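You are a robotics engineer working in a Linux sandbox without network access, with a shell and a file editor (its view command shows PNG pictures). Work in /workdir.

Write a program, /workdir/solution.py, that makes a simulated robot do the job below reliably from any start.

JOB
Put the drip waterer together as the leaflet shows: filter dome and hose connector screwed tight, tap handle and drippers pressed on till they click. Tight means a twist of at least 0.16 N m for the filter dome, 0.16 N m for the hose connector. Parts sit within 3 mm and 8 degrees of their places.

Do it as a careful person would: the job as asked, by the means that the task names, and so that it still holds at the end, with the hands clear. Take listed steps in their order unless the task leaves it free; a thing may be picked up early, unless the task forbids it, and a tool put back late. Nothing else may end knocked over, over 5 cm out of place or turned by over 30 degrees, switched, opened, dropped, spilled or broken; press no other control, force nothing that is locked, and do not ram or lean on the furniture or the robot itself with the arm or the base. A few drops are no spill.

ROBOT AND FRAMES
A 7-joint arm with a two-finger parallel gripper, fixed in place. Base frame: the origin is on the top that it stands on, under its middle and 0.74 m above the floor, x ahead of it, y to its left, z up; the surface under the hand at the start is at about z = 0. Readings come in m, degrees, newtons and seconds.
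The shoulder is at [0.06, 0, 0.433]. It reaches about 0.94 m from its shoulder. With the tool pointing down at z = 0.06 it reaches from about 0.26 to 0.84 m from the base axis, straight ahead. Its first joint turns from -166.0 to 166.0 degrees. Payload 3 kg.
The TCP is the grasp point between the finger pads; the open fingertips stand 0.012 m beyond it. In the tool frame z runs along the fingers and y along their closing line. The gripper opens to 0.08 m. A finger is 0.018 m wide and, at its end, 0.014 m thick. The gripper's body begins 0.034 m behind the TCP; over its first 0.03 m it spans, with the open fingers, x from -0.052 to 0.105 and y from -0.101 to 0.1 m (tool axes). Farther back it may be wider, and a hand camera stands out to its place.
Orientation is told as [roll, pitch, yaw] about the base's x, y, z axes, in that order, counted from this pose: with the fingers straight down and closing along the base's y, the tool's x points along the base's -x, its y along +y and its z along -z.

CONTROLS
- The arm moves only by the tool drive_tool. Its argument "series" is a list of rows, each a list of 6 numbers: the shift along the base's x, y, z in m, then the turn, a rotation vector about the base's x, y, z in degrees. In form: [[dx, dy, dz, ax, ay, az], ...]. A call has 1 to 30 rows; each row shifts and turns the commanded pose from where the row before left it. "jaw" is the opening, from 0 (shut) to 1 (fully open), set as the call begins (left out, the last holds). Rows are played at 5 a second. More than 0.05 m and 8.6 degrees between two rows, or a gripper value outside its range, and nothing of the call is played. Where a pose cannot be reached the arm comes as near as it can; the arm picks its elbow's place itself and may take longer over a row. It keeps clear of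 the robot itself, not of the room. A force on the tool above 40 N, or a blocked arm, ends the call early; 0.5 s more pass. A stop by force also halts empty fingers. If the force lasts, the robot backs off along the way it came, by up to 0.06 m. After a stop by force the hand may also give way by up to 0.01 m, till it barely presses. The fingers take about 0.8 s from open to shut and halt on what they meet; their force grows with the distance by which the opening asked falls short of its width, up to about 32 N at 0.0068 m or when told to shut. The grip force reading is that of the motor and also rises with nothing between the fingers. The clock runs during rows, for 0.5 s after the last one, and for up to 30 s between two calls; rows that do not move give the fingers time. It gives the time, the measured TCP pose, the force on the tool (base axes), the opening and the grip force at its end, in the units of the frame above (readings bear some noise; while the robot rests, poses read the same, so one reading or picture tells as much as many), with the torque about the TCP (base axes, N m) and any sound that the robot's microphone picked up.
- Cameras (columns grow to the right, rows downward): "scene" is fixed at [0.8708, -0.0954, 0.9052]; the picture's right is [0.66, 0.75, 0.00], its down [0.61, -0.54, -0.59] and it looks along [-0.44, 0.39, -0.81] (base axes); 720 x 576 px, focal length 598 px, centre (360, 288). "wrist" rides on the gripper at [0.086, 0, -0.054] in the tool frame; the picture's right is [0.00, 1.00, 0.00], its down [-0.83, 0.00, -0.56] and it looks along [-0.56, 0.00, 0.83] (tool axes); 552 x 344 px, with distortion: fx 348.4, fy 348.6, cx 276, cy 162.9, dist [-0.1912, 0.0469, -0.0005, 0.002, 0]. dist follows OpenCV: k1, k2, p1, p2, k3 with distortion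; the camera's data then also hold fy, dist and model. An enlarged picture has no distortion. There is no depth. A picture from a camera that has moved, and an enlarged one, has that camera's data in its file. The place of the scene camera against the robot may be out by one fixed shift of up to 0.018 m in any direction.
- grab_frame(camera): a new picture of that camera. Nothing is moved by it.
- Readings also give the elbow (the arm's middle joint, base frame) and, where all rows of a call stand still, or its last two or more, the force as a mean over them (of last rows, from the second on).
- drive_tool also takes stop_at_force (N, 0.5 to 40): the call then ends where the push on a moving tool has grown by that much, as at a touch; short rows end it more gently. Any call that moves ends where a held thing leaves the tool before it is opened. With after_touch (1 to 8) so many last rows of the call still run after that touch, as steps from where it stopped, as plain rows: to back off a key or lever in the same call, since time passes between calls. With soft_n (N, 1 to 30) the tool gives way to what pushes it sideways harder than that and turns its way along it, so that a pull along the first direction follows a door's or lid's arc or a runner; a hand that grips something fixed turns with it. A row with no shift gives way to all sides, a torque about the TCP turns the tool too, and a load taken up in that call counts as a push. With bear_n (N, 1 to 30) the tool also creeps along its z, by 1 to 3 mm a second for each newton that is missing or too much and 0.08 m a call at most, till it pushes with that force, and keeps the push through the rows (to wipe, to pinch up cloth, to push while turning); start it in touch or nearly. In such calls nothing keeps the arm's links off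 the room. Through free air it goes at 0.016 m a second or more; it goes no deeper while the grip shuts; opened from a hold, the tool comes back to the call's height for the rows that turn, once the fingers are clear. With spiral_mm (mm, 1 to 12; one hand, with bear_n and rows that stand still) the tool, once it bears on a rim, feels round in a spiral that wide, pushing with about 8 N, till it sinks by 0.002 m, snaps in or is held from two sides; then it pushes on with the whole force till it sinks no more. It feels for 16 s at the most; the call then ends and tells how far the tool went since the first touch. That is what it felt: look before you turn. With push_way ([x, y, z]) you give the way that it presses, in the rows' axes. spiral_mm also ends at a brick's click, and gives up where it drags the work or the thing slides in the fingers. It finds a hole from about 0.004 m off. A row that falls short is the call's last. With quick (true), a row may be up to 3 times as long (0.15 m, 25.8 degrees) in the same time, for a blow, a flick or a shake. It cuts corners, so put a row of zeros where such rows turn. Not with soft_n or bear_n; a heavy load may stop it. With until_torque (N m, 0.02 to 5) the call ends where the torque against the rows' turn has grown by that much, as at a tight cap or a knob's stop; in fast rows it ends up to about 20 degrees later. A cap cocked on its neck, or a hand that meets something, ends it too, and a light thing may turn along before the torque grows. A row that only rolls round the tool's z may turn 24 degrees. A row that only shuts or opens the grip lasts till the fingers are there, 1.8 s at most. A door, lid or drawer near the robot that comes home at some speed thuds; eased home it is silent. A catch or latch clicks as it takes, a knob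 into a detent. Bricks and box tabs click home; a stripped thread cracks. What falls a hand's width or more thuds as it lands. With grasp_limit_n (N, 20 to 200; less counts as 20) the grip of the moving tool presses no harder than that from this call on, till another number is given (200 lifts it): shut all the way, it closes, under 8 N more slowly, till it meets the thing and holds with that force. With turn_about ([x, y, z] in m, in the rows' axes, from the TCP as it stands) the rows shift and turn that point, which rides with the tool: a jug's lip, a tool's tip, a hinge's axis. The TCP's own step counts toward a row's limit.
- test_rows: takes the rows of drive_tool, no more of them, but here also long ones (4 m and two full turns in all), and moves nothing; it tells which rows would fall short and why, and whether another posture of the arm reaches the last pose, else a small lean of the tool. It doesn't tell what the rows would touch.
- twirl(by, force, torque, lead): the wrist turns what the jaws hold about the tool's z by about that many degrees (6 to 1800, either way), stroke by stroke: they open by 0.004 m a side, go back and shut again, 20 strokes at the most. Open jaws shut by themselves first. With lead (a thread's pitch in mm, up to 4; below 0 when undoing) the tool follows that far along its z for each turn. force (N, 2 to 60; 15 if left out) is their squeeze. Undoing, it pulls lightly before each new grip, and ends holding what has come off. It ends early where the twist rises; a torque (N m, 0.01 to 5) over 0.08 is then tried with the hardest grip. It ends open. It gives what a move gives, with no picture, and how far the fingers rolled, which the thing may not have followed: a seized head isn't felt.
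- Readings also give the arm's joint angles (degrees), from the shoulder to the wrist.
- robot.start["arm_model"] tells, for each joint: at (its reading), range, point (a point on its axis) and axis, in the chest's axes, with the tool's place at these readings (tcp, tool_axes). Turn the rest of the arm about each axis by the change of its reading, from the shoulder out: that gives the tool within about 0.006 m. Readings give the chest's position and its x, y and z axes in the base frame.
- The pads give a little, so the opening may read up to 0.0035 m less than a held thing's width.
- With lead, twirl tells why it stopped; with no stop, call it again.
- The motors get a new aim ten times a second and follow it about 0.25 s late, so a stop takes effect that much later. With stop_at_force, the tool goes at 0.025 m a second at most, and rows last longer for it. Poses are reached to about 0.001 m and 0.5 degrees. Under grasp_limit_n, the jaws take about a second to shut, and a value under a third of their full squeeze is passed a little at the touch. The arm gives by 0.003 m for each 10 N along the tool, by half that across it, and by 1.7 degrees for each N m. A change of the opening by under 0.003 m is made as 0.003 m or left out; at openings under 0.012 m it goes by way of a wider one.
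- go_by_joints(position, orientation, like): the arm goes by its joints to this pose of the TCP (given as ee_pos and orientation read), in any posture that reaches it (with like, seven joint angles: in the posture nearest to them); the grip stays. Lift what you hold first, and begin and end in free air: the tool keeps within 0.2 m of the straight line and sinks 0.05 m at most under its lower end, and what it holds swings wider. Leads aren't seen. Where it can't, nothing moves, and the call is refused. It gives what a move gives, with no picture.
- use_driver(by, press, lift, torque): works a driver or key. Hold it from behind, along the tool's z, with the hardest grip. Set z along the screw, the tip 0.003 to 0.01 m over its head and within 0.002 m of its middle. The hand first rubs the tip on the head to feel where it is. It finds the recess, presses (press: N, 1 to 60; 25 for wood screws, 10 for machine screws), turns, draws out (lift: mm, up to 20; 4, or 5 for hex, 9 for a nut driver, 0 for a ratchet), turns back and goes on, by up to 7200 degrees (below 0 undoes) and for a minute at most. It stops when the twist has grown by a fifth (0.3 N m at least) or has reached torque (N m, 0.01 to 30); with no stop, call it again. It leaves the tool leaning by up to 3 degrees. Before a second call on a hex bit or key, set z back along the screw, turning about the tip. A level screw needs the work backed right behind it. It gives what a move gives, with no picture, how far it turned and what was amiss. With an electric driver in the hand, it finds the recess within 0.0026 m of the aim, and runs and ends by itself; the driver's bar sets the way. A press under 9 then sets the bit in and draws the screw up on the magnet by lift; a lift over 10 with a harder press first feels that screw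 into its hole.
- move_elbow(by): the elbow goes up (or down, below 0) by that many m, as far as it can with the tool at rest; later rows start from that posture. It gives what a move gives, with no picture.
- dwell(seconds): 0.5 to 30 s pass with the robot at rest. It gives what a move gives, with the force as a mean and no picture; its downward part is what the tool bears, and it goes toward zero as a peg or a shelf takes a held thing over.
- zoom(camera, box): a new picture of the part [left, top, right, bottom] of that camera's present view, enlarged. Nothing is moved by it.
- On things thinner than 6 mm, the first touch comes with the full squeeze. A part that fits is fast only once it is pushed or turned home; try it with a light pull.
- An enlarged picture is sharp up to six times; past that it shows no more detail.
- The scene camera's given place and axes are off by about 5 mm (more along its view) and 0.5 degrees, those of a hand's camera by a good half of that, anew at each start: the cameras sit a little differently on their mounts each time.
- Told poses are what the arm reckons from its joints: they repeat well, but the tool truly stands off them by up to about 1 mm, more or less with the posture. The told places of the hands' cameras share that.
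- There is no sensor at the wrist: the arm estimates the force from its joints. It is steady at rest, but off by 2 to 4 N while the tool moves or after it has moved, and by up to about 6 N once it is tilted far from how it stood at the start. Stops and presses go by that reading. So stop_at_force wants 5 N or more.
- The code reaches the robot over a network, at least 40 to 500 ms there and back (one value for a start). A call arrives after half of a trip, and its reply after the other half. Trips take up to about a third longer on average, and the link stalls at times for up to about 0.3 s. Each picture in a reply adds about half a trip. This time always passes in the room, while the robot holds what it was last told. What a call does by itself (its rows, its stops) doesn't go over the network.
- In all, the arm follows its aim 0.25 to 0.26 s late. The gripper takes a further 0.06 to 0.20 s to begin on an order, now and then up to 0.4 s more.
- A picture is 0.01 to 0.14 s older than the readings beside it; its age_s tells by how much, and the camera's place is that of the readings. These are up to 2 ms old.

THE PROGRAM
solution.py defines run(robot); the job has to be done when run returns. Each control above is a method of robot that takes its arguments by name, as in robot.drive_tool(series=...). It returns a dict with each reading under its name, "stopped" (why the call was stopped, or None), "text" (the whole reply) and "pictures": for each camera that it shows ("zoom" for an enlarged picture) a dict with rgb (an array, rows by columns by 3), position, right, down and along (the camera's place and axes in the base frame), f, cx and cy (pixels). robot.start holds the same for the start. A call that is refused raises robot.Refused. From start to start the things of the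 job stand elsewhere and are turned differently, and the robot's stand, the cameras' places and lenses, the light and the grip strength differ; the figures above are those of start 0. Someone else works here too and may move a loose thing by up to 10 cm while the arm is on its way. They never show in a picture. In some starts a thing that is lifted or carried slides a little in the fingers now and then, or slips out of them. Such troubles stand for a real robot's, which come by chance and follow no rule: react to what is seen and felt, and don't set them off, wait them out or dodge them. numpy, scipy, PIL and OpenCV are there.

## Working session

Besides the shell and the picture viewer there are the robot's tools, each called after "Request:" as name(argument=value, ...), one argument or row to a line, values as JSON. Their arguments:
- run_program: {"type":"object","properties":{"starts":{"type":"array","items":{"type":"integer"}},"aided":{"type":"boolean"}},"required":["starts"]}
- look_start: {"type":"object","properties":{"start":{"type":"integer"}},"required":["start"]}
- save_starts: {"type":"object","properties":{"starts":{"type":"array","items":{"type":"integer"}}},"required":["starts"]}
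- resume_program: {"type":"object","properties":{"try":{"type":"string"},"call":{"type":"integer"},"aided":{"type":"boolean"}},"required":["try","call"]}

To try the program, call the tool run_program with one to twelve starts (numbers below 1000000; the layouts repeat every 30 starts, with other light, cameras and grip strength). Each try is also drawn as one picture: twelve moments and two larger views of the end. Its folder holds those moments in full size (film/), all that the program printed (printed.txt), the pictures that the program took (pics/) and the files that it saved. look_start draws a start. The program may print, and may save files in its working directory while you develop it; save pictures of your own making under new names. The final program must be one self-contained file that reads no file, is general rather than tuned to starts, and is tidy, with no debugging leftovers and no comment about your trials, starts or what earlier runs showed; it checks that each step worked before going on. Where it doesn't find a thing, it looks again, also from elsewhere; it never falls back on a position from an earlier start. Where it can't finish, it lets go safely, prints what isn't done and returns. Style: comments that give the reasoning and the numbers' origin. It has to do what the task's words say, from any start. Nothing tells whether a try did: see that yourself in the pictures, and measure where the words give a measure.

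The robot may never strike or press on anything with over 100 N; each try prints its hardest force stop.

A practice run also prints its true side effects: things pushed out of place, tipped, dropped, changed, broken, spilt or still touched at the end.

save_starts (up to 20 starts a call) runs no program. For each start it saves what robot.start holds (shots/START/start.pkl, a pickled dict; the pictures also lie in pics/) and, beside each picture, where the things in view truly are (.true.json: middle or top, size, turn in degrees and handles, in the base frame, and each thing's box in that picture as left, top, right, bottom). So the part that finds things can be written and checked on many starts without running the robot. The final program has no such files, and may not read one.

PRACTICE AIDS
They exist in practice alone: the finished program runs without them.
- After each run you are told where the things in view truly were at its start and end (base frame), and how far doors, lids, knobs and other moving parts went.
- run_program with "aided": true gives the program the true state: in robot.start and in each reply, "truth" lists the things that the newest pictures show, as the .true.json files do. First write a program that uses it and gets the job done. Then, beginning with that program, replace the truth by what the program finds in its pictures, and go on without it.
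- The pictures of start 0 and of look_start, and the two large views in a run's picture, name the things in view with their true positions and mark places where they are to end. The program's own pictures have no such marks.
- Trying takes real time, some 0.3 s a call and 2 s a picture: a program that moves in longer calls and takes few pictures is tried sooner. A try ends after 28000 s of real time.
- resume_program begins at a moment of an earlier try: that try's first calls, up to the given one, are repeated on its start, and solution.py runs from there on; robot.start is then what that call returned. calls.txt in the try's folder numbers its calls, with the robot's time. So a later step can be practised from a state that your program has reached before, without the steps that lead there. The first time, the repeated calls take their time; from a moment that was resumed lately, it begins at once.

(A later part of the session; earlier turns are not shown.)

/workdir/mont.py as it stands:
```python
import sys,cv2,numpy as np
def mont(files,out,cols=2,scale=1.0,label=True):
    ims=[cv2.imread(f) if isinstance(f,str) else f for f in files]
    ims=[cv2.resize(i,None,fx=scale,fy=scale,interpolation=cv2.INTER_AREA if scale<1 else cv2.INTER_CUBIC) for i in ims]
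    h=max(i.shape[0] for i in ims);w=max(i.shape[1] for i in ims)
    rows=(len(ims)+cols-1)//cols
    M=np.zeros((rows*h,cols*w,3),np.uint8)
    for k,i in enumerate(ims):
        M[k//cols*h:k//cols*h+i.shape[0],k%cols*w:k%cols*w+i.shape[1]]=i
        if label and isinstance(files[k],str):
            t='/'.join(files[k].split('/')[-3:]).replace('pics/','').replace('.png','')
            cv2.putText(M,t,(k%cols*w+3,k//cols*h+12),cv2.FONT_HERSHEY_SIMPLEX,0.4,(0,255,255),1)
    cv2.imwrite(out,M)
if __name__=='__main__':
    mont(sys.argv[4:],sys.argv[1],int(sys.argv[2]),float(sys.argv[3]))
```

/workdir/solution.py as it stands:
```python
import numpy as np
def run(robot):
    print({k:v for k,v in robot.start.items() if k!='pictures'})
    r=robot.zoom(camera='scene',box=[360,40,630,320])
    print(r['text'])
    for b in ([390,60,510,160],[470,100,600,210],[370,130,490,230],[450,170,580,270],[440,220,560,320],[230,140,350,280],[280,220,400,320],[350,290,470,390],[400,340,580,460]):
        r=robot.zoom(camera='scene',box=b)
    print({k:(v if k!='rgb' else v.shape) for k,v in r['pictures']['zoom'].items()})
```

View /workdir/v/a.png

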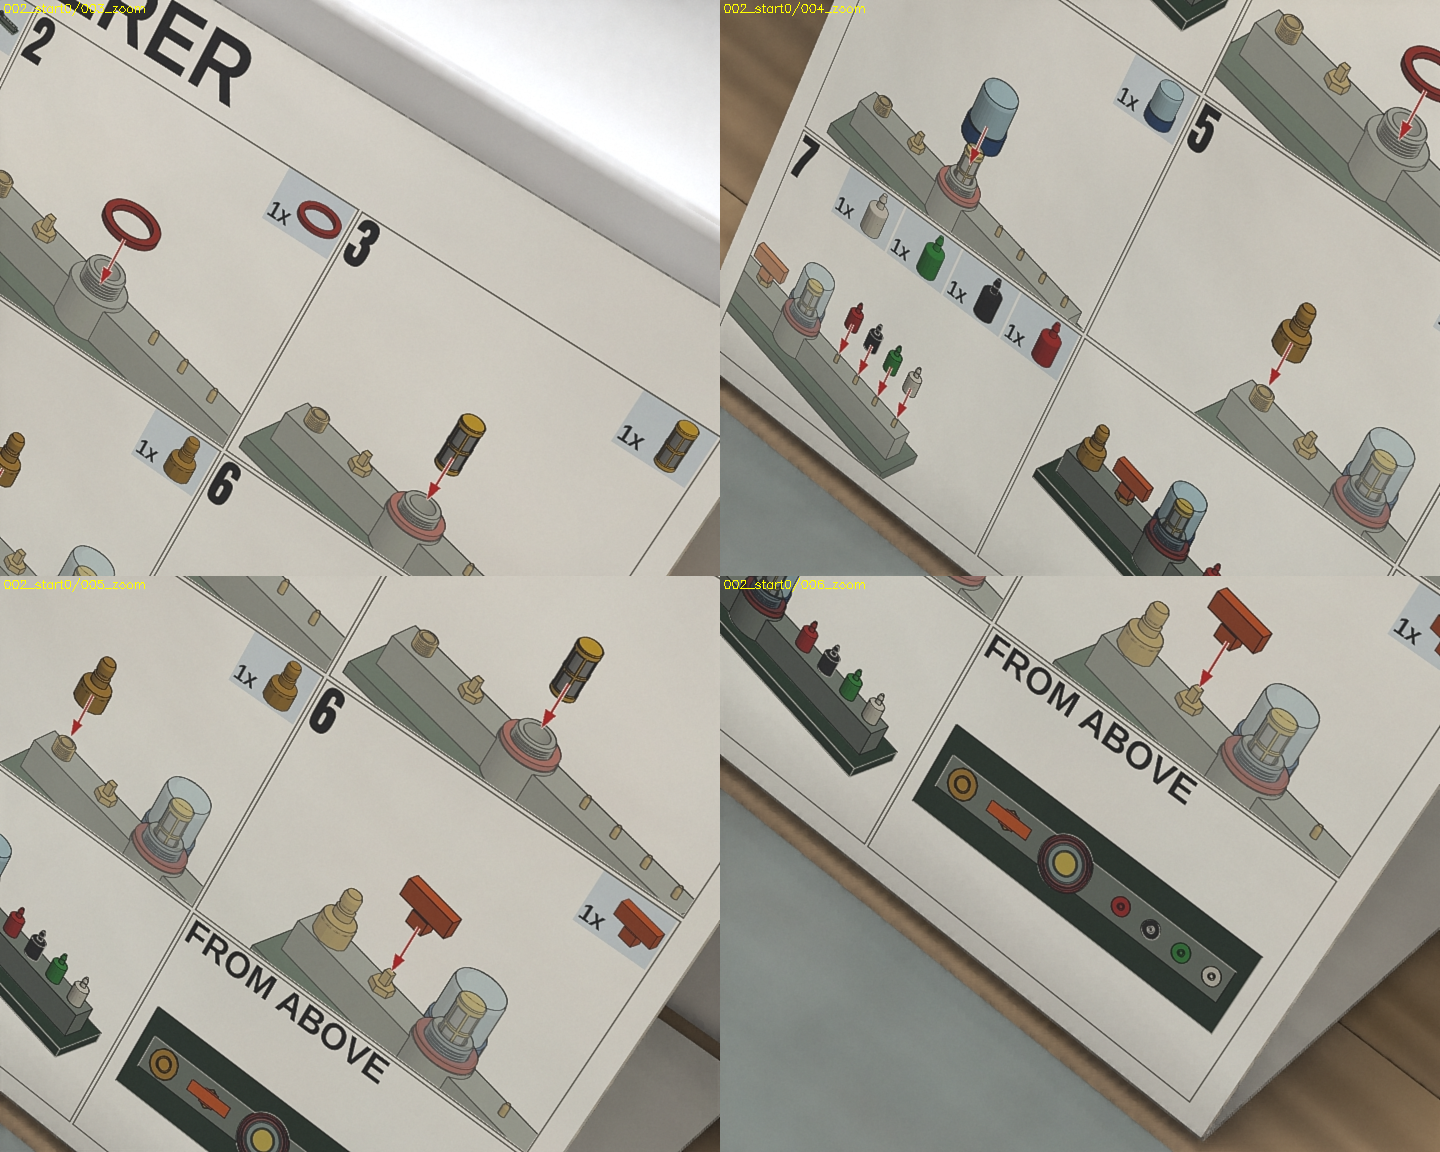

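View /workdir/v/b.png

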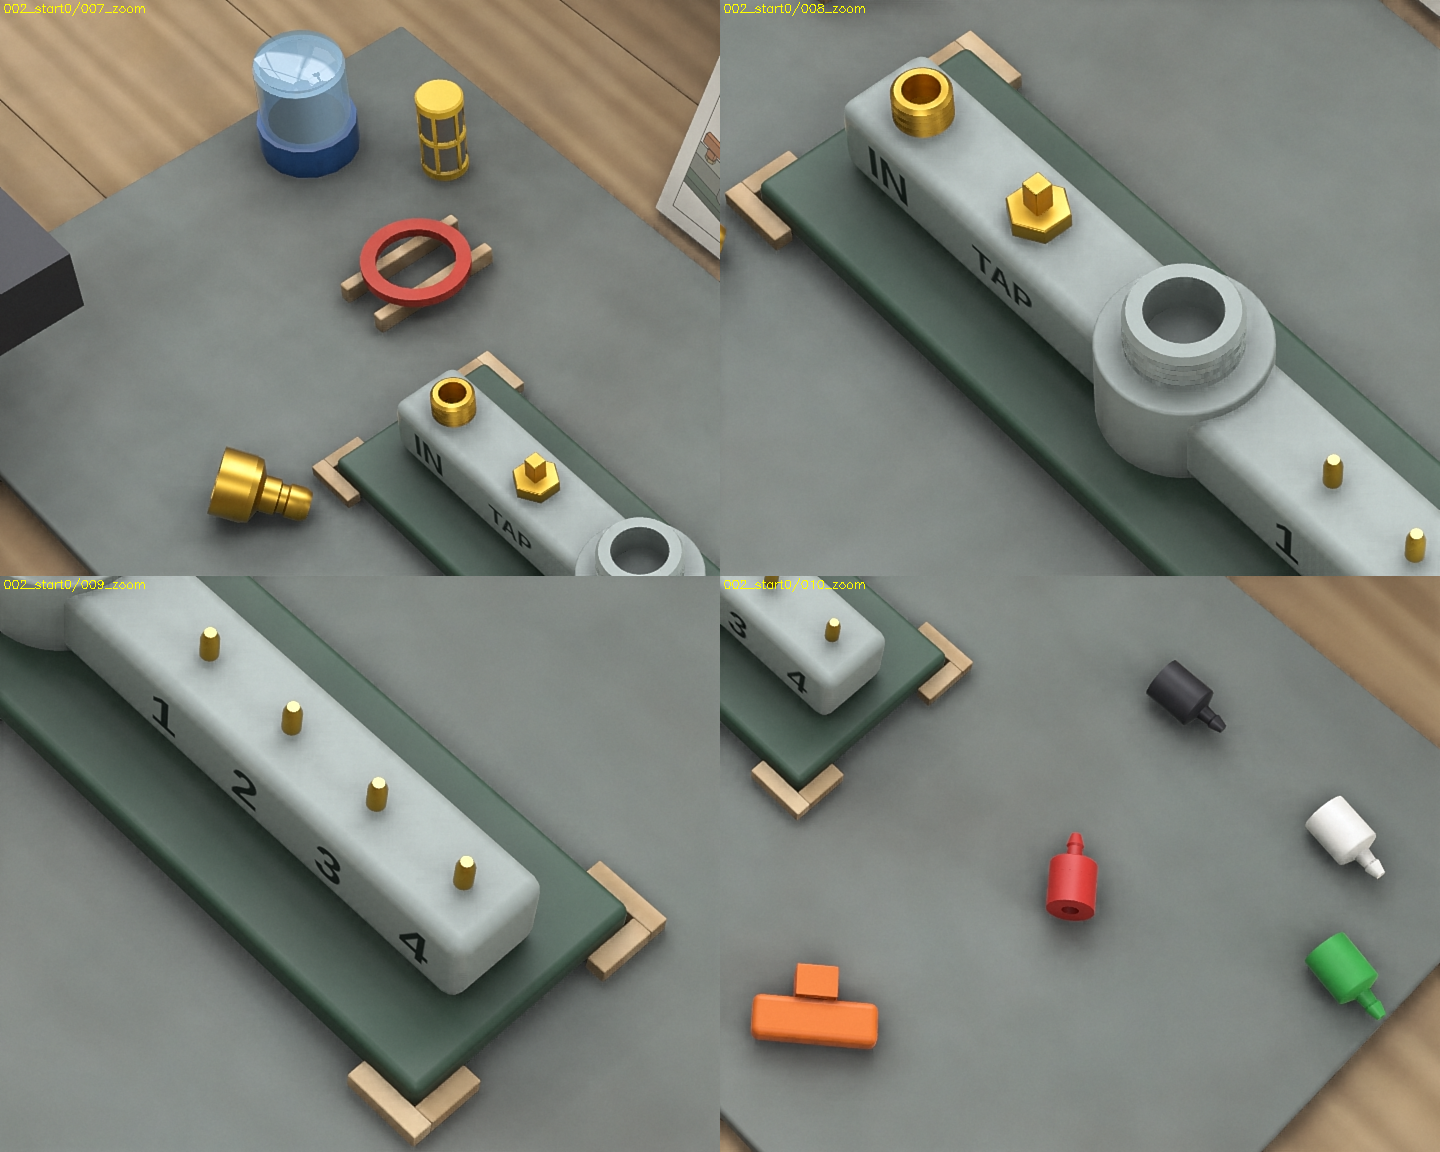

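View /workdir/v/c.png

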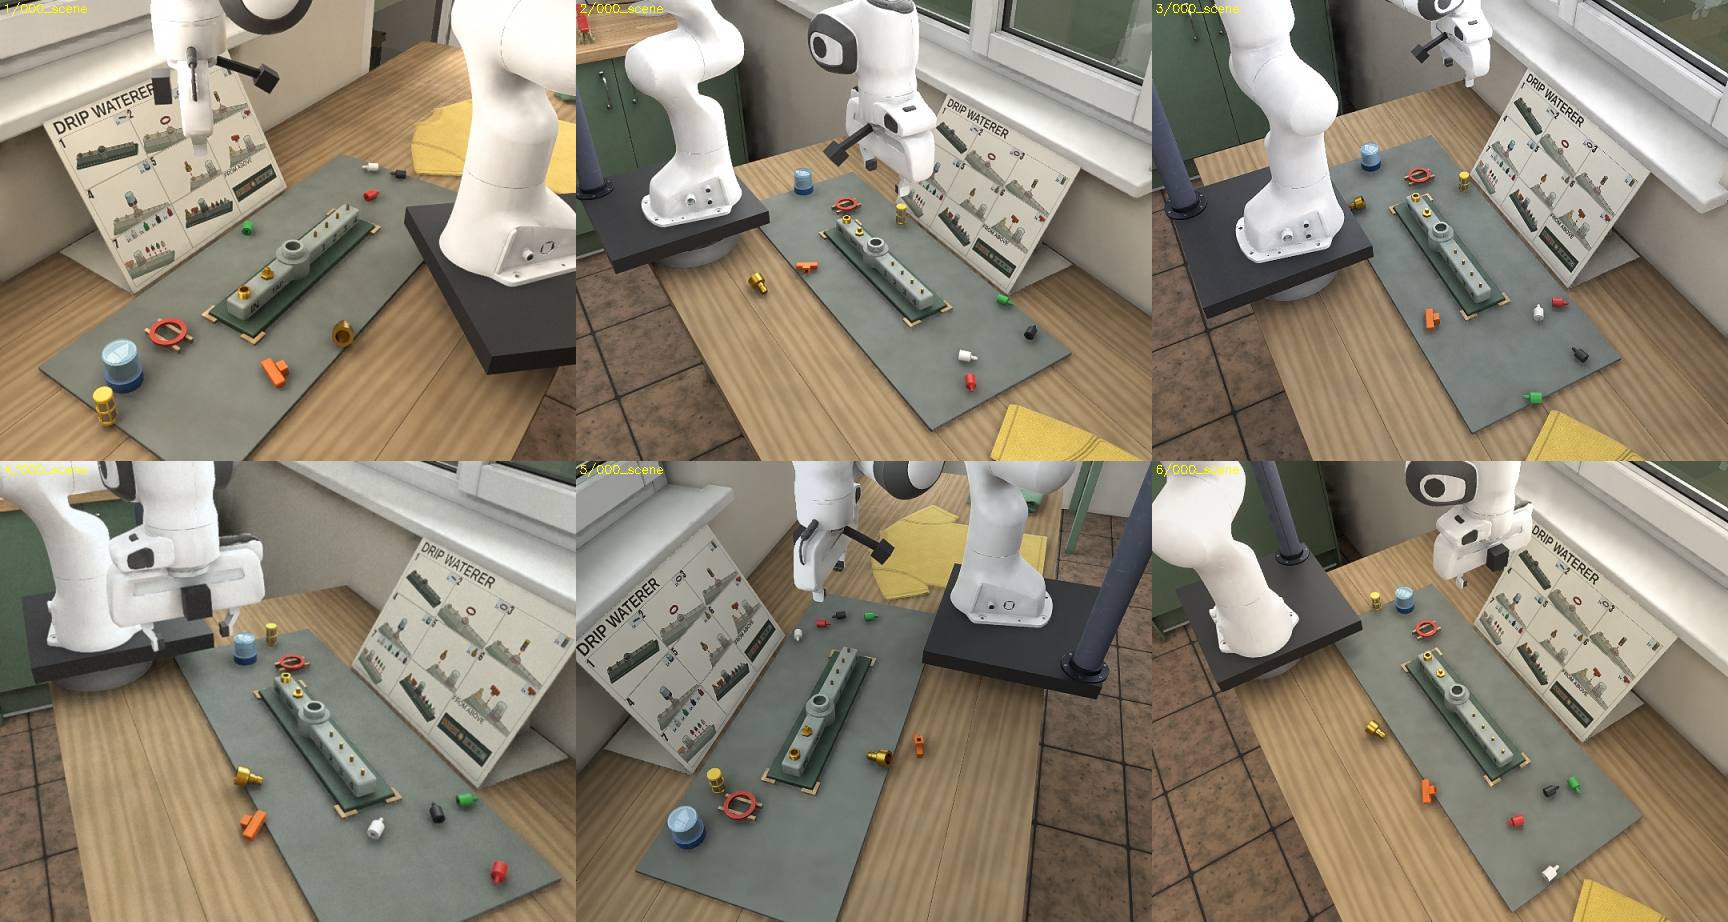

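View /workdir/v/d.png

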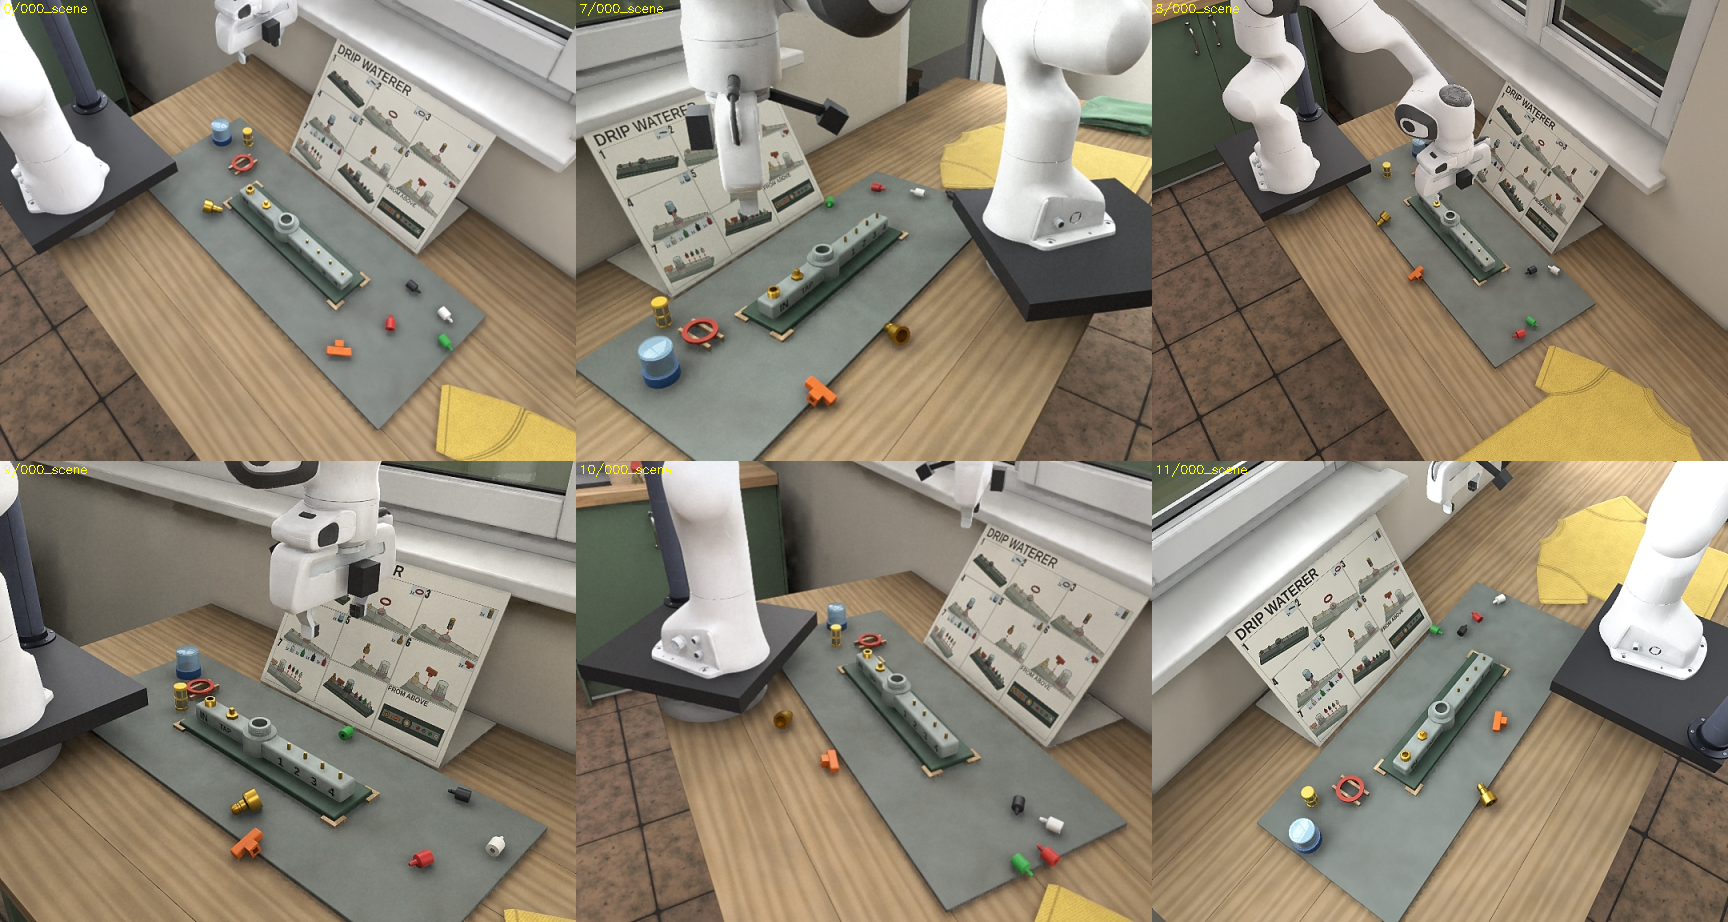

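```bash
cd /workdir; cat > tr.py <<'E'
import json,pickle,sys,numpy as np
for s in map(int,sys.argv[1:]):
    st=pickle.load(open(f'shots/{s}/start.pkl','rb'))
    T={t['name']:t for c in('wrist','scene') for t in json.load(open(f'shots/{s}/pics/000_{c}.true.json'))['things']}
    m=T['drip manifold'];a=np.radians(m['yaw']);R=np.array([[np.cos(a),np.sin(a)],[-np.sin(a),np.cos(a)]])
    p=st['pictures']['scene']
    print(s,'ee',st['ee_pos'],st['orientation'],'j',st['joint angles'],'cam',p['position'],round(p['f']),'wf',st['pictures']['wrist']['f'])
    print('  manifold',m['centre'],m['yaw'],'base in mf',(R@-np.array(m['centre'][:2])).round(3), 'cam in mf',(R@(p['position'][:2]-np.array(m['centre'][:2]))).round(2))
    o=[]
    for n,t in T.items():
        if n in('drip manifold',):continue
        q=R@(np.array(t['centre'][:2])-m['centre'][:2])
        o.append(f"{n.split()[0] if 'dripper' in n else n.split()[1]}({q[0]*1000:.0f},{q[1]*1000:.0f},{t['centre'][2]*1000:.0f} y{(t['yaw']-m['yaw']+180)%360-180:.0f} t{t['tilt']} r{np.hypot(*t['centre'][:2]):.2f})")
    print('  ',' '.join(o))
E
python3 tr.py 0 1 2 3 4 5 6 7 8 9 10 11
```

```text
0 ee [0.1293, 0.4924, 0.2578] [0.1, 0.0, 0.0] j [82.8, 7.7, -0.7, 137.9, 0.2, 34.3, 81.9] cam [ 0.8708 -0.0954  0.9052] 598 wf 348.4
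  manifold [0.44, 0.31, 0.039] 0.0 base in mf [-0.44 -0.31] cam in mf [ 0.43 -0.41]
   ring(-250,60,21 y0 t0 r0.42) cartridge(-302,120,32 y65 t0 r0.45) dome(-361,79,38 y-7 t0 r0.40) connector(-185,-81,21 y42 t109 r0.34) handle(250,-107,16 y43 t97 r0.72) red(280,9,18 y126 t90 r0.79) black(263,104,18 y0 t90 r0.82) green(383,54,18 y-11 t90 r0.90) white(347,102,18 y-9 t90 r0.89) leaflet(0,275,134 y0 t1 r0.73) board(0,5,9 y0 t0 r0.54)
1 ee [0.4817, -0.0582, 0.3021] [0.0, 0.0, 0.0] j [16.7, -9.6, -25.2, 150.1, -6.5, 38.8, -3.1] cam [0.4843 0.6964 0.6678] 770 wf 348.4
  manifold [0.332, -0.106, 0.039] -135.0 base in mf [ 0.16 -0.31] cam in mf [-0.68 -0.46]
   ring(-250,61,21 y0 t0 r0.55) cartridge(-400,19,32 y10 t0 r0.65) dome(-342,52,38 y79 t0 r0.62) connector(-94,-145,21 y32 t109 r0.30) handle(-211,-112,16 y-116 t97 r0.42) red(272,14,18 y79 t87 r0.34) black(377,13,17 y27 t88 r0.39) green(37,143,18 y-69 t87 r0.47) white(366,74,17 y31 t88 r0.44) leaflet(0,276,134 y0 t1 r0.61) board(0,6,9 y0 t0 r0.35)
2 ee [0.2123, -0.4982, 0.357] [0.0, 0.0, 0.1] j [-72.8, 0.6, -0.2, 129.4, 0.0, 49.9, -73.0] cam [-0.287  -1.2466  0.8829] 791 wf 348.4
  manifold [0.31, -0.34, 0.039] -90.0 base in mf [-0.34 -0.31] cam in mf [ 0.91 -0.6 ]
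   ring(-250,60,21 y0 t0 r0.38) cartridge(-125,140,32 y-71 t0 r0.50) dome(-383,9,38 y-89 t0 r0.32) connector(-85,-250,13 y7 t109 r0.26) handle(-83,-139,16 y-120 t97 r0.31) red(365,-48,18 y-33 t90 r0.75) black(324,138,18 y114 t90 r0.80) green(233,154,18 y20 t90 r0.74) white(311,-10,18 y42 t90 r0.72) board(0,5,9 y0 t0 r0.46)
3 ee [0.4734, 0.106, 0.2884] [0.0, 0.0, -0.1] j [11.9, -6.7, 2.5, 150.5, 0.5, 36.2, 14.1] cam [-0.1271 -0.9819  1.0346] 791 wf 348.4
  manifold [0.31, -0.14, 0.039] -90.0 base in mf [-0.14 -0.31] cam in mf [ 0.84 -0.44]
   ring(-250,60,21 y0 t0 r0.39) cartridge(-164,139,32 y109 t0 r0.45) dome(-357,-25,38 y-80 t0 r0.36) connector(-224,-122,21 y-107 t109 r0.21) handle(155,-111,16 y-24 t97 r0.36) red(241,138,18 y55 t90 r0.59) black(358,98,18 y-167 t90 r0.64) green(395,-33,18 y-126 t90 r0.60) white(239,86,18 y148 t90 r0.55) leaflet(0,276,134 y0 t1 r0.60) board(0,5,9 y0 t0 r0.34)
4 ee [0.476, 0.0952, 0.2832] [0.0, 0.0, 0.0] j [10.4, -6.0, 2.6, 150.6, 0.5, 35.3, 12.6] cam [ 1.178  -0.0756  0.6499] 735 wf 348.4
  manifold [0.44, 0.31, 0.039] 0.0 base in mf [-0.44 -0.31] cam in mf [ 0.74 -0.39]
   ring(-250,60,21 y0 t0 r0.42) cartridge(-361,58,32 y16 t0 r0.38) dome(-320,-20,38 y0 t0 r0.31) connector(57,-152,21 y17 t109 r0.52) handle(143,-181,10 y130 t86 r0.60) red(368,86,18 y47 t87 r0.90) black(236,80,18 y63 t87 r0.78) green(235,140,18 y-23 t87 r0.81) white(227,-16,18 y29 t87 r0.73) board(0,5,9 y0 t0 r0.54)
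5 ee [0.3073, 0.301, 0.2945] [0.0, 0.0, 0.0] j [48.1, -13.7, 2.6, 156.8, 1.0, 36.8, 49.8] cam [0.0182 0.9943 0.7762] 630 wf 348.4
  manifold [0.31, 0.36, 0.039] -90.0 base in mf [ 0.36 -0.31] cam in mf [-0.63 -0.29]
   ring(-250,60,21 y0 t0 r0.71) cartridge(-225,116,32 y-16 t0 r0.72) dome(-320,117,38 y102 t0 r0.80) connector(-81,-137,21 y81 t109 r0.47) handle(-23,-200,14 y-159 t180 r0.40) red(265,103,18 y-76 t90 r0.42) black(306,80,18 y125 t90 r0.39) green(326,1,18 y-61 t90 r0.31) white(201,143,18 y-158 t90 r0.48) board(0,5,9 y0 t0 r0.48) leaflet(0,275,134 y0 t1 r0.69)
6 ee [0.341, 0.4112, 0.2983] [0.0, 0.0, 0.0] j [54.5, 2.9, 1.2, 136.7, -0.1, 40.4, 55.7] cam [ 0.8823 -0.037   0.9069] 575 wf 348.4
  manifold [0.44, 0.31, 0.039] 0.0 base in mf [-0.44 -0.31] cam in mf [ 0.44 -0.35]
   ring(-250,60,21 y0 t0 r0.42) cartridge(-396,-8,32 y-36 t0 r0.31) dome(-358,58,38 y127 t0 r0.38) connector(-55,-190,13 y22 t109 r0.40) handle(128,-166,14 y-29 t113 r0.59) red(273,-58,18 y-105 t90 r0.76) black(262,48,18 y82 t90 r0.79) green(281,93,18 y-24 t90 r0.83) white(384,-58,18 y98 t90 r0.86) leaflet(0,276,134 y0 t1 r0.73) board(0,5,9 y0 t0 r0.54)
7 ee [0.5136, 0.2226, 0.3329] [0.0, 0.0, 0.0] j [25.7, 0.4, 0.4, 133.8, 0.0, 45.8, 26.2] cam [0.4964 0.7687 0.5986] 677 wf 348.4
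  manifold [0.403, -0.035, 0.039] -135.0 base in mf [ 0.26 -0.31] cam in mf [-0.63 -0.5 ]
   ring(-250,60,21 y0 t0 r0.63) cartridge(-264,131,32 y14 t0 r0.68) dome(-334,45,38 y140 t0 r0.69) connector(-71,-181,13 y3 t107 r0.36) handle(-238,-163,15 y91 t96 r0.52) red(312,101,18 y179 t87 r0.41) black(378,-49,18 y170 t87 r0.29) green(187,149,18 y-49 t87 r0.46) white(343,18,18 y-160 t87 r0.34) board(0,6,9 y0 t0 r0.41)
8 ee [0.4914, 0.2684, 0.2621] [0.0, 0.0, -0.2] j [31.8, 8.7, 0.1, 135.6, 0.0, 35.7, 32.1] cam [ 1.374  -0.3578  1.3956] 791 wf 348.4
  manifold [0.44, 0.31, 0.039] 0.0 base in mf [-0.44 -0.31] cam in mf [ 0.93 -0.67]
   cartridge(-307,-35,32 y-28 t0 r0.31) dome(-335,102,38 y-31 t0 r0.43) connector(-151,-146,21 y-80 t111 r0.33) handle(65,-167,14 y-83 t99 r0.52) red(364,-61,18 y-89 t90 r0.84) black(229,88,18 y-94 t90 r0.78) green(358,-10,18 y-31 t90 r0.85) white(259,143,18 y-120 t90 r0.83) board(0,5,9 y0 t0 r0.54) leaflet(0,275,134 y0 t1 r0.73)
9 ee [0.4718, 0.3015, 0.3011] [0.0, 0.0, -0.1] j [34.9, 4.4, 1.3, 134.2, -0.2, 41.4, 36.4] cam [ 0.955  -0.2931  0.6232] 791 wf 348.4
  manifold [0.34, 0.31, 0.039] 0.0 base in mf [-0.34 -0.31] cam in mf [ 0.62 -0.6 ]
   ring(-250,60,21 y0 t0 r0.38) cartridge(-228,-2,32 y-25 t0 r0.33) dome(-325,90,38 y174 t0 r0.40) connector(70,-115,21 y-113 t109 r0.45) handle(132,-164,15 y-95 t95 r0.49) red(312,-27,18 y-108 t90 r0.71) black(275,132,18 y-159 t90 r0.76) green(50,145,18 y98 t90 r0.60) white(369,74,18 y98 t90 r0.81) board(0,5,9 y0 t0 r0.46) leaflet(0,275,134 y0 t1 r0.68)
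10 ee [0.4541, 0.2524, 0.339] [0.0, 0.0, 0.0] j [29.7, -6.2, 3.0, 140.6, 0.5, 45.5, 32.3] cam [ 0.587  -0.7506  0.6404] 662 wf 348.4
  manifold [0.389, 0.049, 0.039] -45.0 base in mf [-0.24 -0.31] cam in mf [ 0.71 -0.43]
   ring(-250,61,21 y0 t0 r0.37) cartridge(-285,-11,32 y-85 t0 r0.30) dome(-364,26,38 y-173 t0 r0.36) connector(-69,-212,13 y92 t109 r0.20) handle(72,-184,8 y165 t97 r0.34) red(393,11,18 y-174 t90 r0.71) black(306,33,18 y-48 t90 r0.65) green(397,-32,18 y3 t90 r0.70) white(354,55,18 y-152 t90 r0.70) leaflet(-0,276,134 y0 t1 r0.63) board(-1,5,9 y0 t0 r0.40)Traceback (most recent call last):
  File "/workdir/tr.py", line 5, in <module>
    m=T['drip manifold'];a=np.radians(m['yaw']);R=np.array([[np.cos(a),np.sin(a)],[-np.sin(a),np.cos(a)]])
      ~^^^^^^^^^^^^^^^^^
KeyError: 'drip manifold'
```

```bash
cd /workdir
cat > ex_base.py <<'E'
import numpy as np, time, pickle
from scipy.spatial.transform import Rotation as Rot
R0=np.diag([-1.,1,-1])
def rot_of(o): return Rot.from_euler('xyz',o,degrees=True).as_matrix()@R0
def rpy_of(R): return Rot.from_matrix(R@R0).as_euler('xyz',degrees=True)
class A:
    def __init__(s,robot): s.r=robot; s.last=robot.start
    def pose(s): return np.array(s.last['ee_pos']),rot_of(s.last['orientation'])
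    def rows(s,p,R,step=0.04,ang=8):
        p0,Ra=s.pose(); d=np.array(p)-p0; w=Rot.from_matrix(R@Ra.T).as_rotvec(degrees=True)
        n=int(max(1,np.ceil(np.linalg.norm(d)/step),np.ceil(np.linalg.norm(w)/ang)))
        return [list(map(float,np.r_[d,w]/n))]*n
    def go(s,p,o,step=0.04,**k):
        R=rot_of(o) if np.shape(o)==(3,) else o
        t=time.time()
        s.last=s.r.drive_tool(series=s.rows(p,R,step),**k)
        print('go',np.round(p,4),'->',s.last['ee_pos'],s.last['orientation'],s.last['stopped'],s.last['joint angles'],list(s.last.get('pictures',{})),round(time.time()-t,1))
        return s.last
    def zoomat(s,cam,P,size):
        c=s.r.start['pictures'][cam]
        if cam=='wrist':
            p,R=s.pose(); pos=p+R@[.086,0,-.054]; ax=np.array([R@[0,1,0],R@[-.8278,0,-.5611],R@[-.5611,0,.8278]])
        else: pos=c['position']; ax=np.array([c['right'],c['down'],c['along']])
        q=ax@(np.array(P)-pos); u=c['f']*q[0]/q[2]+c['cx']; v=c['f']*q[1]/q[2]+c['cy']
        H,W=c['rgb'].shape[:2]; w=min(W,c['f']*size/q[2]); h=w*H/W
        l=np.clip(u-w/2,0,W-w); t=np.clip(v-h/2,0,H-h)
        return s.r.zoom(camera=cam,box=[int(l),int(t),int(l+w),int(t+h)])
E
cat ex_base.py > solution.py; cat >> solution.py <<'E'
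def run(robot):
    a=A(robot)
    r=a.go([0.3,0.3,0.3],[0,0,0]); print(r['text']); print(r.keys())
    for yaw in (45,-45,-135):
        r=a.go([0.45,0.15,0.2],[0,0,yaw])
        a.zoomat('scene',[0.45,0.15,0.28],0.36)
    r=a.go([0.45,0.15,0.2],[0,0,-45])
    r=a.go([0.45,0.15,0.2],[0,0,0])
    r=a.go([0.45,0.31,0.25],[0,0,0])
    t=time.time();r=robot.grab_frame(camera='wrist'); print(r['text'],time.time()-t)
    t=time.time();r=robot.zoom(camera='wrist',box=[0,0,552,344]); print(r['text'],time.time()-t,{k:(v if k!='rgb' else v.shape) for k,v in r['pictures']['zoom'].items()})
    t=time.time();r=robot.zoom(camera='wrist',box=[200,100,300,300]); print(r['text'],time.time()-t,{k:(v if k!='rgb' else v.shape) for k,v in r['pictures']['zoom'].items()})
    r=robot.test_rows(series=[[0.3,0,0,0,0,0],[0.3,0,0,0,0,0],[0,0,0,0,0,200]]); print(r)
    r=robot.test_rows(series=[[0.1,0,0,0,0,0],[0,0,0,0,30,0]]); print(r)
    r=robot.dwell(seconds=0.5); print(r)
E
```

```text
(no output)
```

Request:
run_program(
  starts=[0],
)

```text
start 0: the program ran to its end; ended at 20 s after 16 calls; force stops 0; side effects: none; picture: runs/003_start0/film.png
truly, at the start (base frame, m): sealing ring middle [0.19, 0.37, 0.021], turned 0.0 degrees; filter cartridge middle [0.138, 0.43, 0.032], turned 65.0 degrees; filter dome middle [0.079, 0.389, 0.038], turned -7.0 degrees; hose connector middle [0.255, 0.229, 0.021], turned 42.0 degrees; tap handle middle [0.69, 0.203, 0.016], turned 43.0 degrees; red dripper middle [0.72, 0.319, 0.018], turned 126.0 degrees; black dripper middle [0.703, 0.414, 0.018], turned 0.0 degrees; green dripper middle [0.823, 0.364, 0.018], turned -11.0 degrees; white dripper middle [0.787, 0.412, 0.018], turned -9.0 degrees; waterer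 leaflet middle [0.44, 0.585, 0.134], turned 0.0 degrees; drip manifold middle [0.44, 0.31, 0.039], turned 0.0 degrees; watering board middle [0.44, 0.315, 0.009], turned 0.0 degrees
truly, at the end (base frame, m): sealing ring middle [0.19, 0.37, 0.021], turned 0.0 degrees; filter cartridge middle [0.138, 0.43, 0.032], turned 65.0 degrees; filter dome middle [0.079, 0.389, 0.038], turned -7.0 degrees; hose connector middle [0.255, 0.229, 0.021], turned 42.0 degrees; tap handle middle [0.69, 0.203, 0.016], turned 43.0 degrees; red dripper middle [0.72, 0.319, 0.018], turned 126.0 degrees; black dripper middle [0.703, 0.414, 0.018], turned 0.0 degrees; green dripper middle [0.823, 0.364, 0.018], turned -11.0 degrees; white dripper middle [0.787, 0.412, 0.018], turned -9.0 degrees; drip manifold middle [0.44, 0.31, 0.039], turned 0.0 degrees; watering board middle [0.44, 0.315, 0.009], turned 0.0 degrees; waterer leaflet middle [0.44, 0.585, 0.134], turned 0.0 degrees
1.3] [] 1.6
go [0.45 0.15 0.2 ] -> [0.4496, 0.1492, 0.2002] [-0.3, 0.3, -135.0] None [100.6, 27.1, -71.2, 149.1, 53.2, 33.1, 118.4] [] 1.6
go [0.45 0.15 0.2 ] -> [0.4494, 0.1501, 0.2001] [0.2, -0.1, -44.9] None [88.9, 15.8, -61.4, 151.3, 34.7, 24.8, 41.2] [] 2.0
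go [0.45 0.15 0.2 ] -> [0.4499, 0.1496, 0.2] [0.1, -0.1, 0.2] None [78.0, 11.5, -52.3, 152.1, 24.6, 22.5, 3.2] [] 1.1
go [0.45 0.31 0.25] -> [0.4497, 0.3114, 0.2501] [-0.2, -0.1, -0.2] None [93.1, 15.3, -52.9, 136.9, 20.8, 35.6, 24.1] [] 0.9
taken 0.45949530601501465
0.83 times; it has an f, cx and cy of its own 0.4654560089111328 {'position': array([0.3641, 0.312 , 0.3046]), 'right': array([ 0.0024,  1.    , -0.0028]), 'down': array([ 8.270e-01, -5.000e-04,  5.622e-01]), 'along': array([ 0.5622, -0.0037, -0.827 ]), 'f': 289.1, 'cx': 278.6, 'cy': 162.9, 'age_s': 0.021, 'rgb': (347, 552, 3)}
1.68 times; it has an f, cx and cy of its own 0.43477511405944824 {'position': array([0.3641, 0.3119, 0.3045]), 'right': array([ 0.0023,  1.    , -0.0028]), 'down': array([ 8.271e-01, -4.000e-04,  5.620e-01]), 'along': array([ 0.562 , -0.0036, -0.8271]), 'f': 583.9, 'cx': 321.9, 'cy': 107.0, 'age_s': 0.024, 'rgb': (347, 552, 3)}
{'stopped': None, 'text': 'would fall short: row 2, 3 (row 2: the arm is stretched; short by 0.246 m and 0.0 degrees; no clear posture reaches the last pose from here)', 'would fall short': 'row 2, 3 (row 2: the arm is stretched; short by 0.246 m and 0.0 degrees; no clear posture reaches the last pose from here)', 'pictures': {}}
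{'stopped': None, 'text': 'every row is in reach', 'every row is in reach': '', 'pictures': {}}
{'stopped': None, 'text': 'clock: 20.3\nee_pos: [0.4503, 0.3108, 0.25]\norientation: [-0.1, -0.1, -0.1]\nforce: [1.0, -0.9, -1.4]\nmean force: [1.06, -0.93, -1.34]\nwrist_torque: [0.25, 0.06, -0.1]\ngrip_width: 0.08\nfinger_force: 0.1\njoint angles: [92.8, 15.3, -52.8, 136.9, 21.0, 35.5, 23.8]\nelbow: [0.1192, 0.1339, 0.725]\nchest position: [-0.0001, -0.0, 0.433]\nchest axes: [[1.0, 0.0, 0.0], [0.0, 1.0, 0.0], [0.0, 0.0, 1.0]]', 'clock': 20.3, 'ee_pos': [0.4503, 0.3108, 0.25], 'orientation': [-0.1, -0.1, -0.1], 'force': [1.0, -0.9, -1.4], 'mean force': [1.06, -0.93, -1.34], 'wrist_torque': [0.25, 0.06, -0.1], 'grip_width': 0.08, 'finger_force': 0.1, 'joint angles': [92.8, 15.3, -52.8, 136.9, 21.0, 35.5, 23.8], 'elbow': [0.1192, 0.1339, 0.725], 'chest position': [-0.0001, -0.0, 0.433], 'chest axes': [[1.0, 0.0, 0.0], [0.0, 1.0, 0.0], [0.0, 0.0, 1.0]], 'pictures': {}}
```

```bash
cd /workdir; head -30 runs/003_start0/printed.txt | cut -c1-250; ls runs/003_start0/pics; cat runs/003_start0/calls.txt | cut -c1-200; python3 mont.py v/a.png 2 1 runs/003_start0/pics/00[1-9]*.png runs/003_start0/pics/01*.png
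```

```text
go [0.3 0.3 0.3] -> [0.2998, 0.3013, 0.2997] [0.1, 0.0, 0.0] None [64.6, -15.7, -14.0, 157.4, -6.1, 37.9, 55.9] [] 1.6
clock: 2.7
ee_pos: [0.2998, 0.3013, 0.2997]
orientation: [0.1, 0.0, 0.0]
force: [0.5, 0.6, -2.6]
wrist_torque: [-0.03, 0.08, -0.08]
grip_width: 0.08
finger_force: 0.1
joint angles: [64.6, -15.7, -14.0, 157.4, -6.1, 37.9, 55.9]
elbow: [0.0739, -0.0159, 0.7589]
joints allow a turn about the tool's z of: [70.0, -300.0]
chest position: [-0.0001, -0.0, 0.433]
chest axes: [[1.0, 0.0, 0.0], [0.0, 1.0, 0.0], [0.0, 0.0, 1.0]]
dict_keys(['stopped', 'text', 'clock', 'ee_pos', 'orientation', 'force', 'wrist_torque', 'grip_width', 'finger_force', 'joint angles', 'elbow', "joints allow a turn about the tool's z of", 'chest position', 'chest axes', 'pictures'])
go [0.45 0.15 0.2 ] -> [0.4501, 0.1492, 0.2007] [0.1, -0.1, 45.1] None [58.5, 8.0, -35.1, 152.7, 13.2, 21.2, -33.7] [] 1.1
go [0.45 0.15 0.2 ] -> [0.4496, 0.1511, 0.1989] [-0.1, 0.0, -45.3] None [73.4, 10.7, -48.0, 152.1, 21.4, 22.2, 51.3] [] 1.6
go [0.45 0.15 0.2 ] -> [0.4496, 0.1492, 0.2002] [-0.3, 0.3, -135.0] None [100.6, 27.1, -71.2, 149.1, 53.2, 33.1, 118.4] [] 1.6
go [0.45 0.15 0.2 ] -> [0.4494, 0.1501, 0.2001] [0.2, -0.1, -44.9] None [88.9, 15.8, -61.4, 151.3, 34.7, 24.8, 41.2] [] 2.0
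go [0.45 0.15 0.2 ] -> [0.4499, 0.1496, 0.2] [0.1, -0.1, 0.2] None [78.0, 11.5, -52.3, 152.1, 24.6, 22.5, 3.2] [] 1.1
go [0.45 0.31 0.25] -> [0.4497, 0.3114, 0.2501] [-0.2, -0.1, -0.2] None [93.1, 15.3, -52.9, 136.9, 20.8, 35.6, 24.1] [] 0.9
taken 0.45949530601501465
0.83 times; it has an f, cx and cy of its own 0.4654560089111328 {'position': array([0.3641, 0.312 , 0.3046]), 'right': array([ 0.0024,  1.    , -0.0028]), 'down': array([ 8.270e-01, -5.000e-04,  5.622e-01]), 'along': array([ 0.5622, -0.0037, -0.827 
1.68 times; it has an f, cx and cy of its own 0.43477511405944824 {'position': array([0.3641, 0.3119, 0.3045]), 'right': array([ 0.0023,  1.    , -0.0028]), 'down': array([ 8.271e-01, -4.000e-04,  5.620e-01]), 'along': array([ 0.562 , -0.0036, -0.827
{'stopped': None, 'text': 'would fall short: row 2, 3 (row 2: the arm is stretched; short by 0.246 m and 0.0 degrees; no clear posture reaches the last pose from here)', 'would fall short': 'row 2, 3 (row 2: the arm is stretched; short by 0.246 m and
{'stopped': None, 'text': 'every row is in reach', 'every row is in reach': '', 'pictures': {}}
{'stopped': None, 'text': 'clock: 20.3\nee_pos: [0.4503, 0.3108, 0.25]\norientation: [-0.1, -0.1, -0.1]\nforce: [1.0, -0.9, -1.4]\nmean force: [1.06, -0.93, -1.34]\nwrist_torque: [0.25, 0.06, -0.1]\ngrip_width: 0.08\nfinger_force: 0.1\njoint angles: 
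000_scene.json
000_scene.png
000_wrist.json
000_wrist.png
003_zoom.json
003_zoom.png
006_zoom.json
006_zoom.png
008_zoom.json
008_zoom.png
013_wrist.json
013_wrist.png
014_zoom.json
014_zoom.png
015_zoom.json
015_zoom.png
1 2.7 s drive_tool
2 4.6 s drive_tool
3 4.7 s zoom
4 7.8 s drive_tool
5 7.9 s zoom
6 11.0 s drive_tool
7 11.1 s zoom
8 15.0 s drive_tool
9 16.8 s drive_tool
10 18.4 s drive_tool
11 18.5 s grab_frame
12 18.7 s zoom
13 18.9 s zoom
14 19.0 s test_rows
15 19.2 s test_rows
16 20.3 s dwell
```

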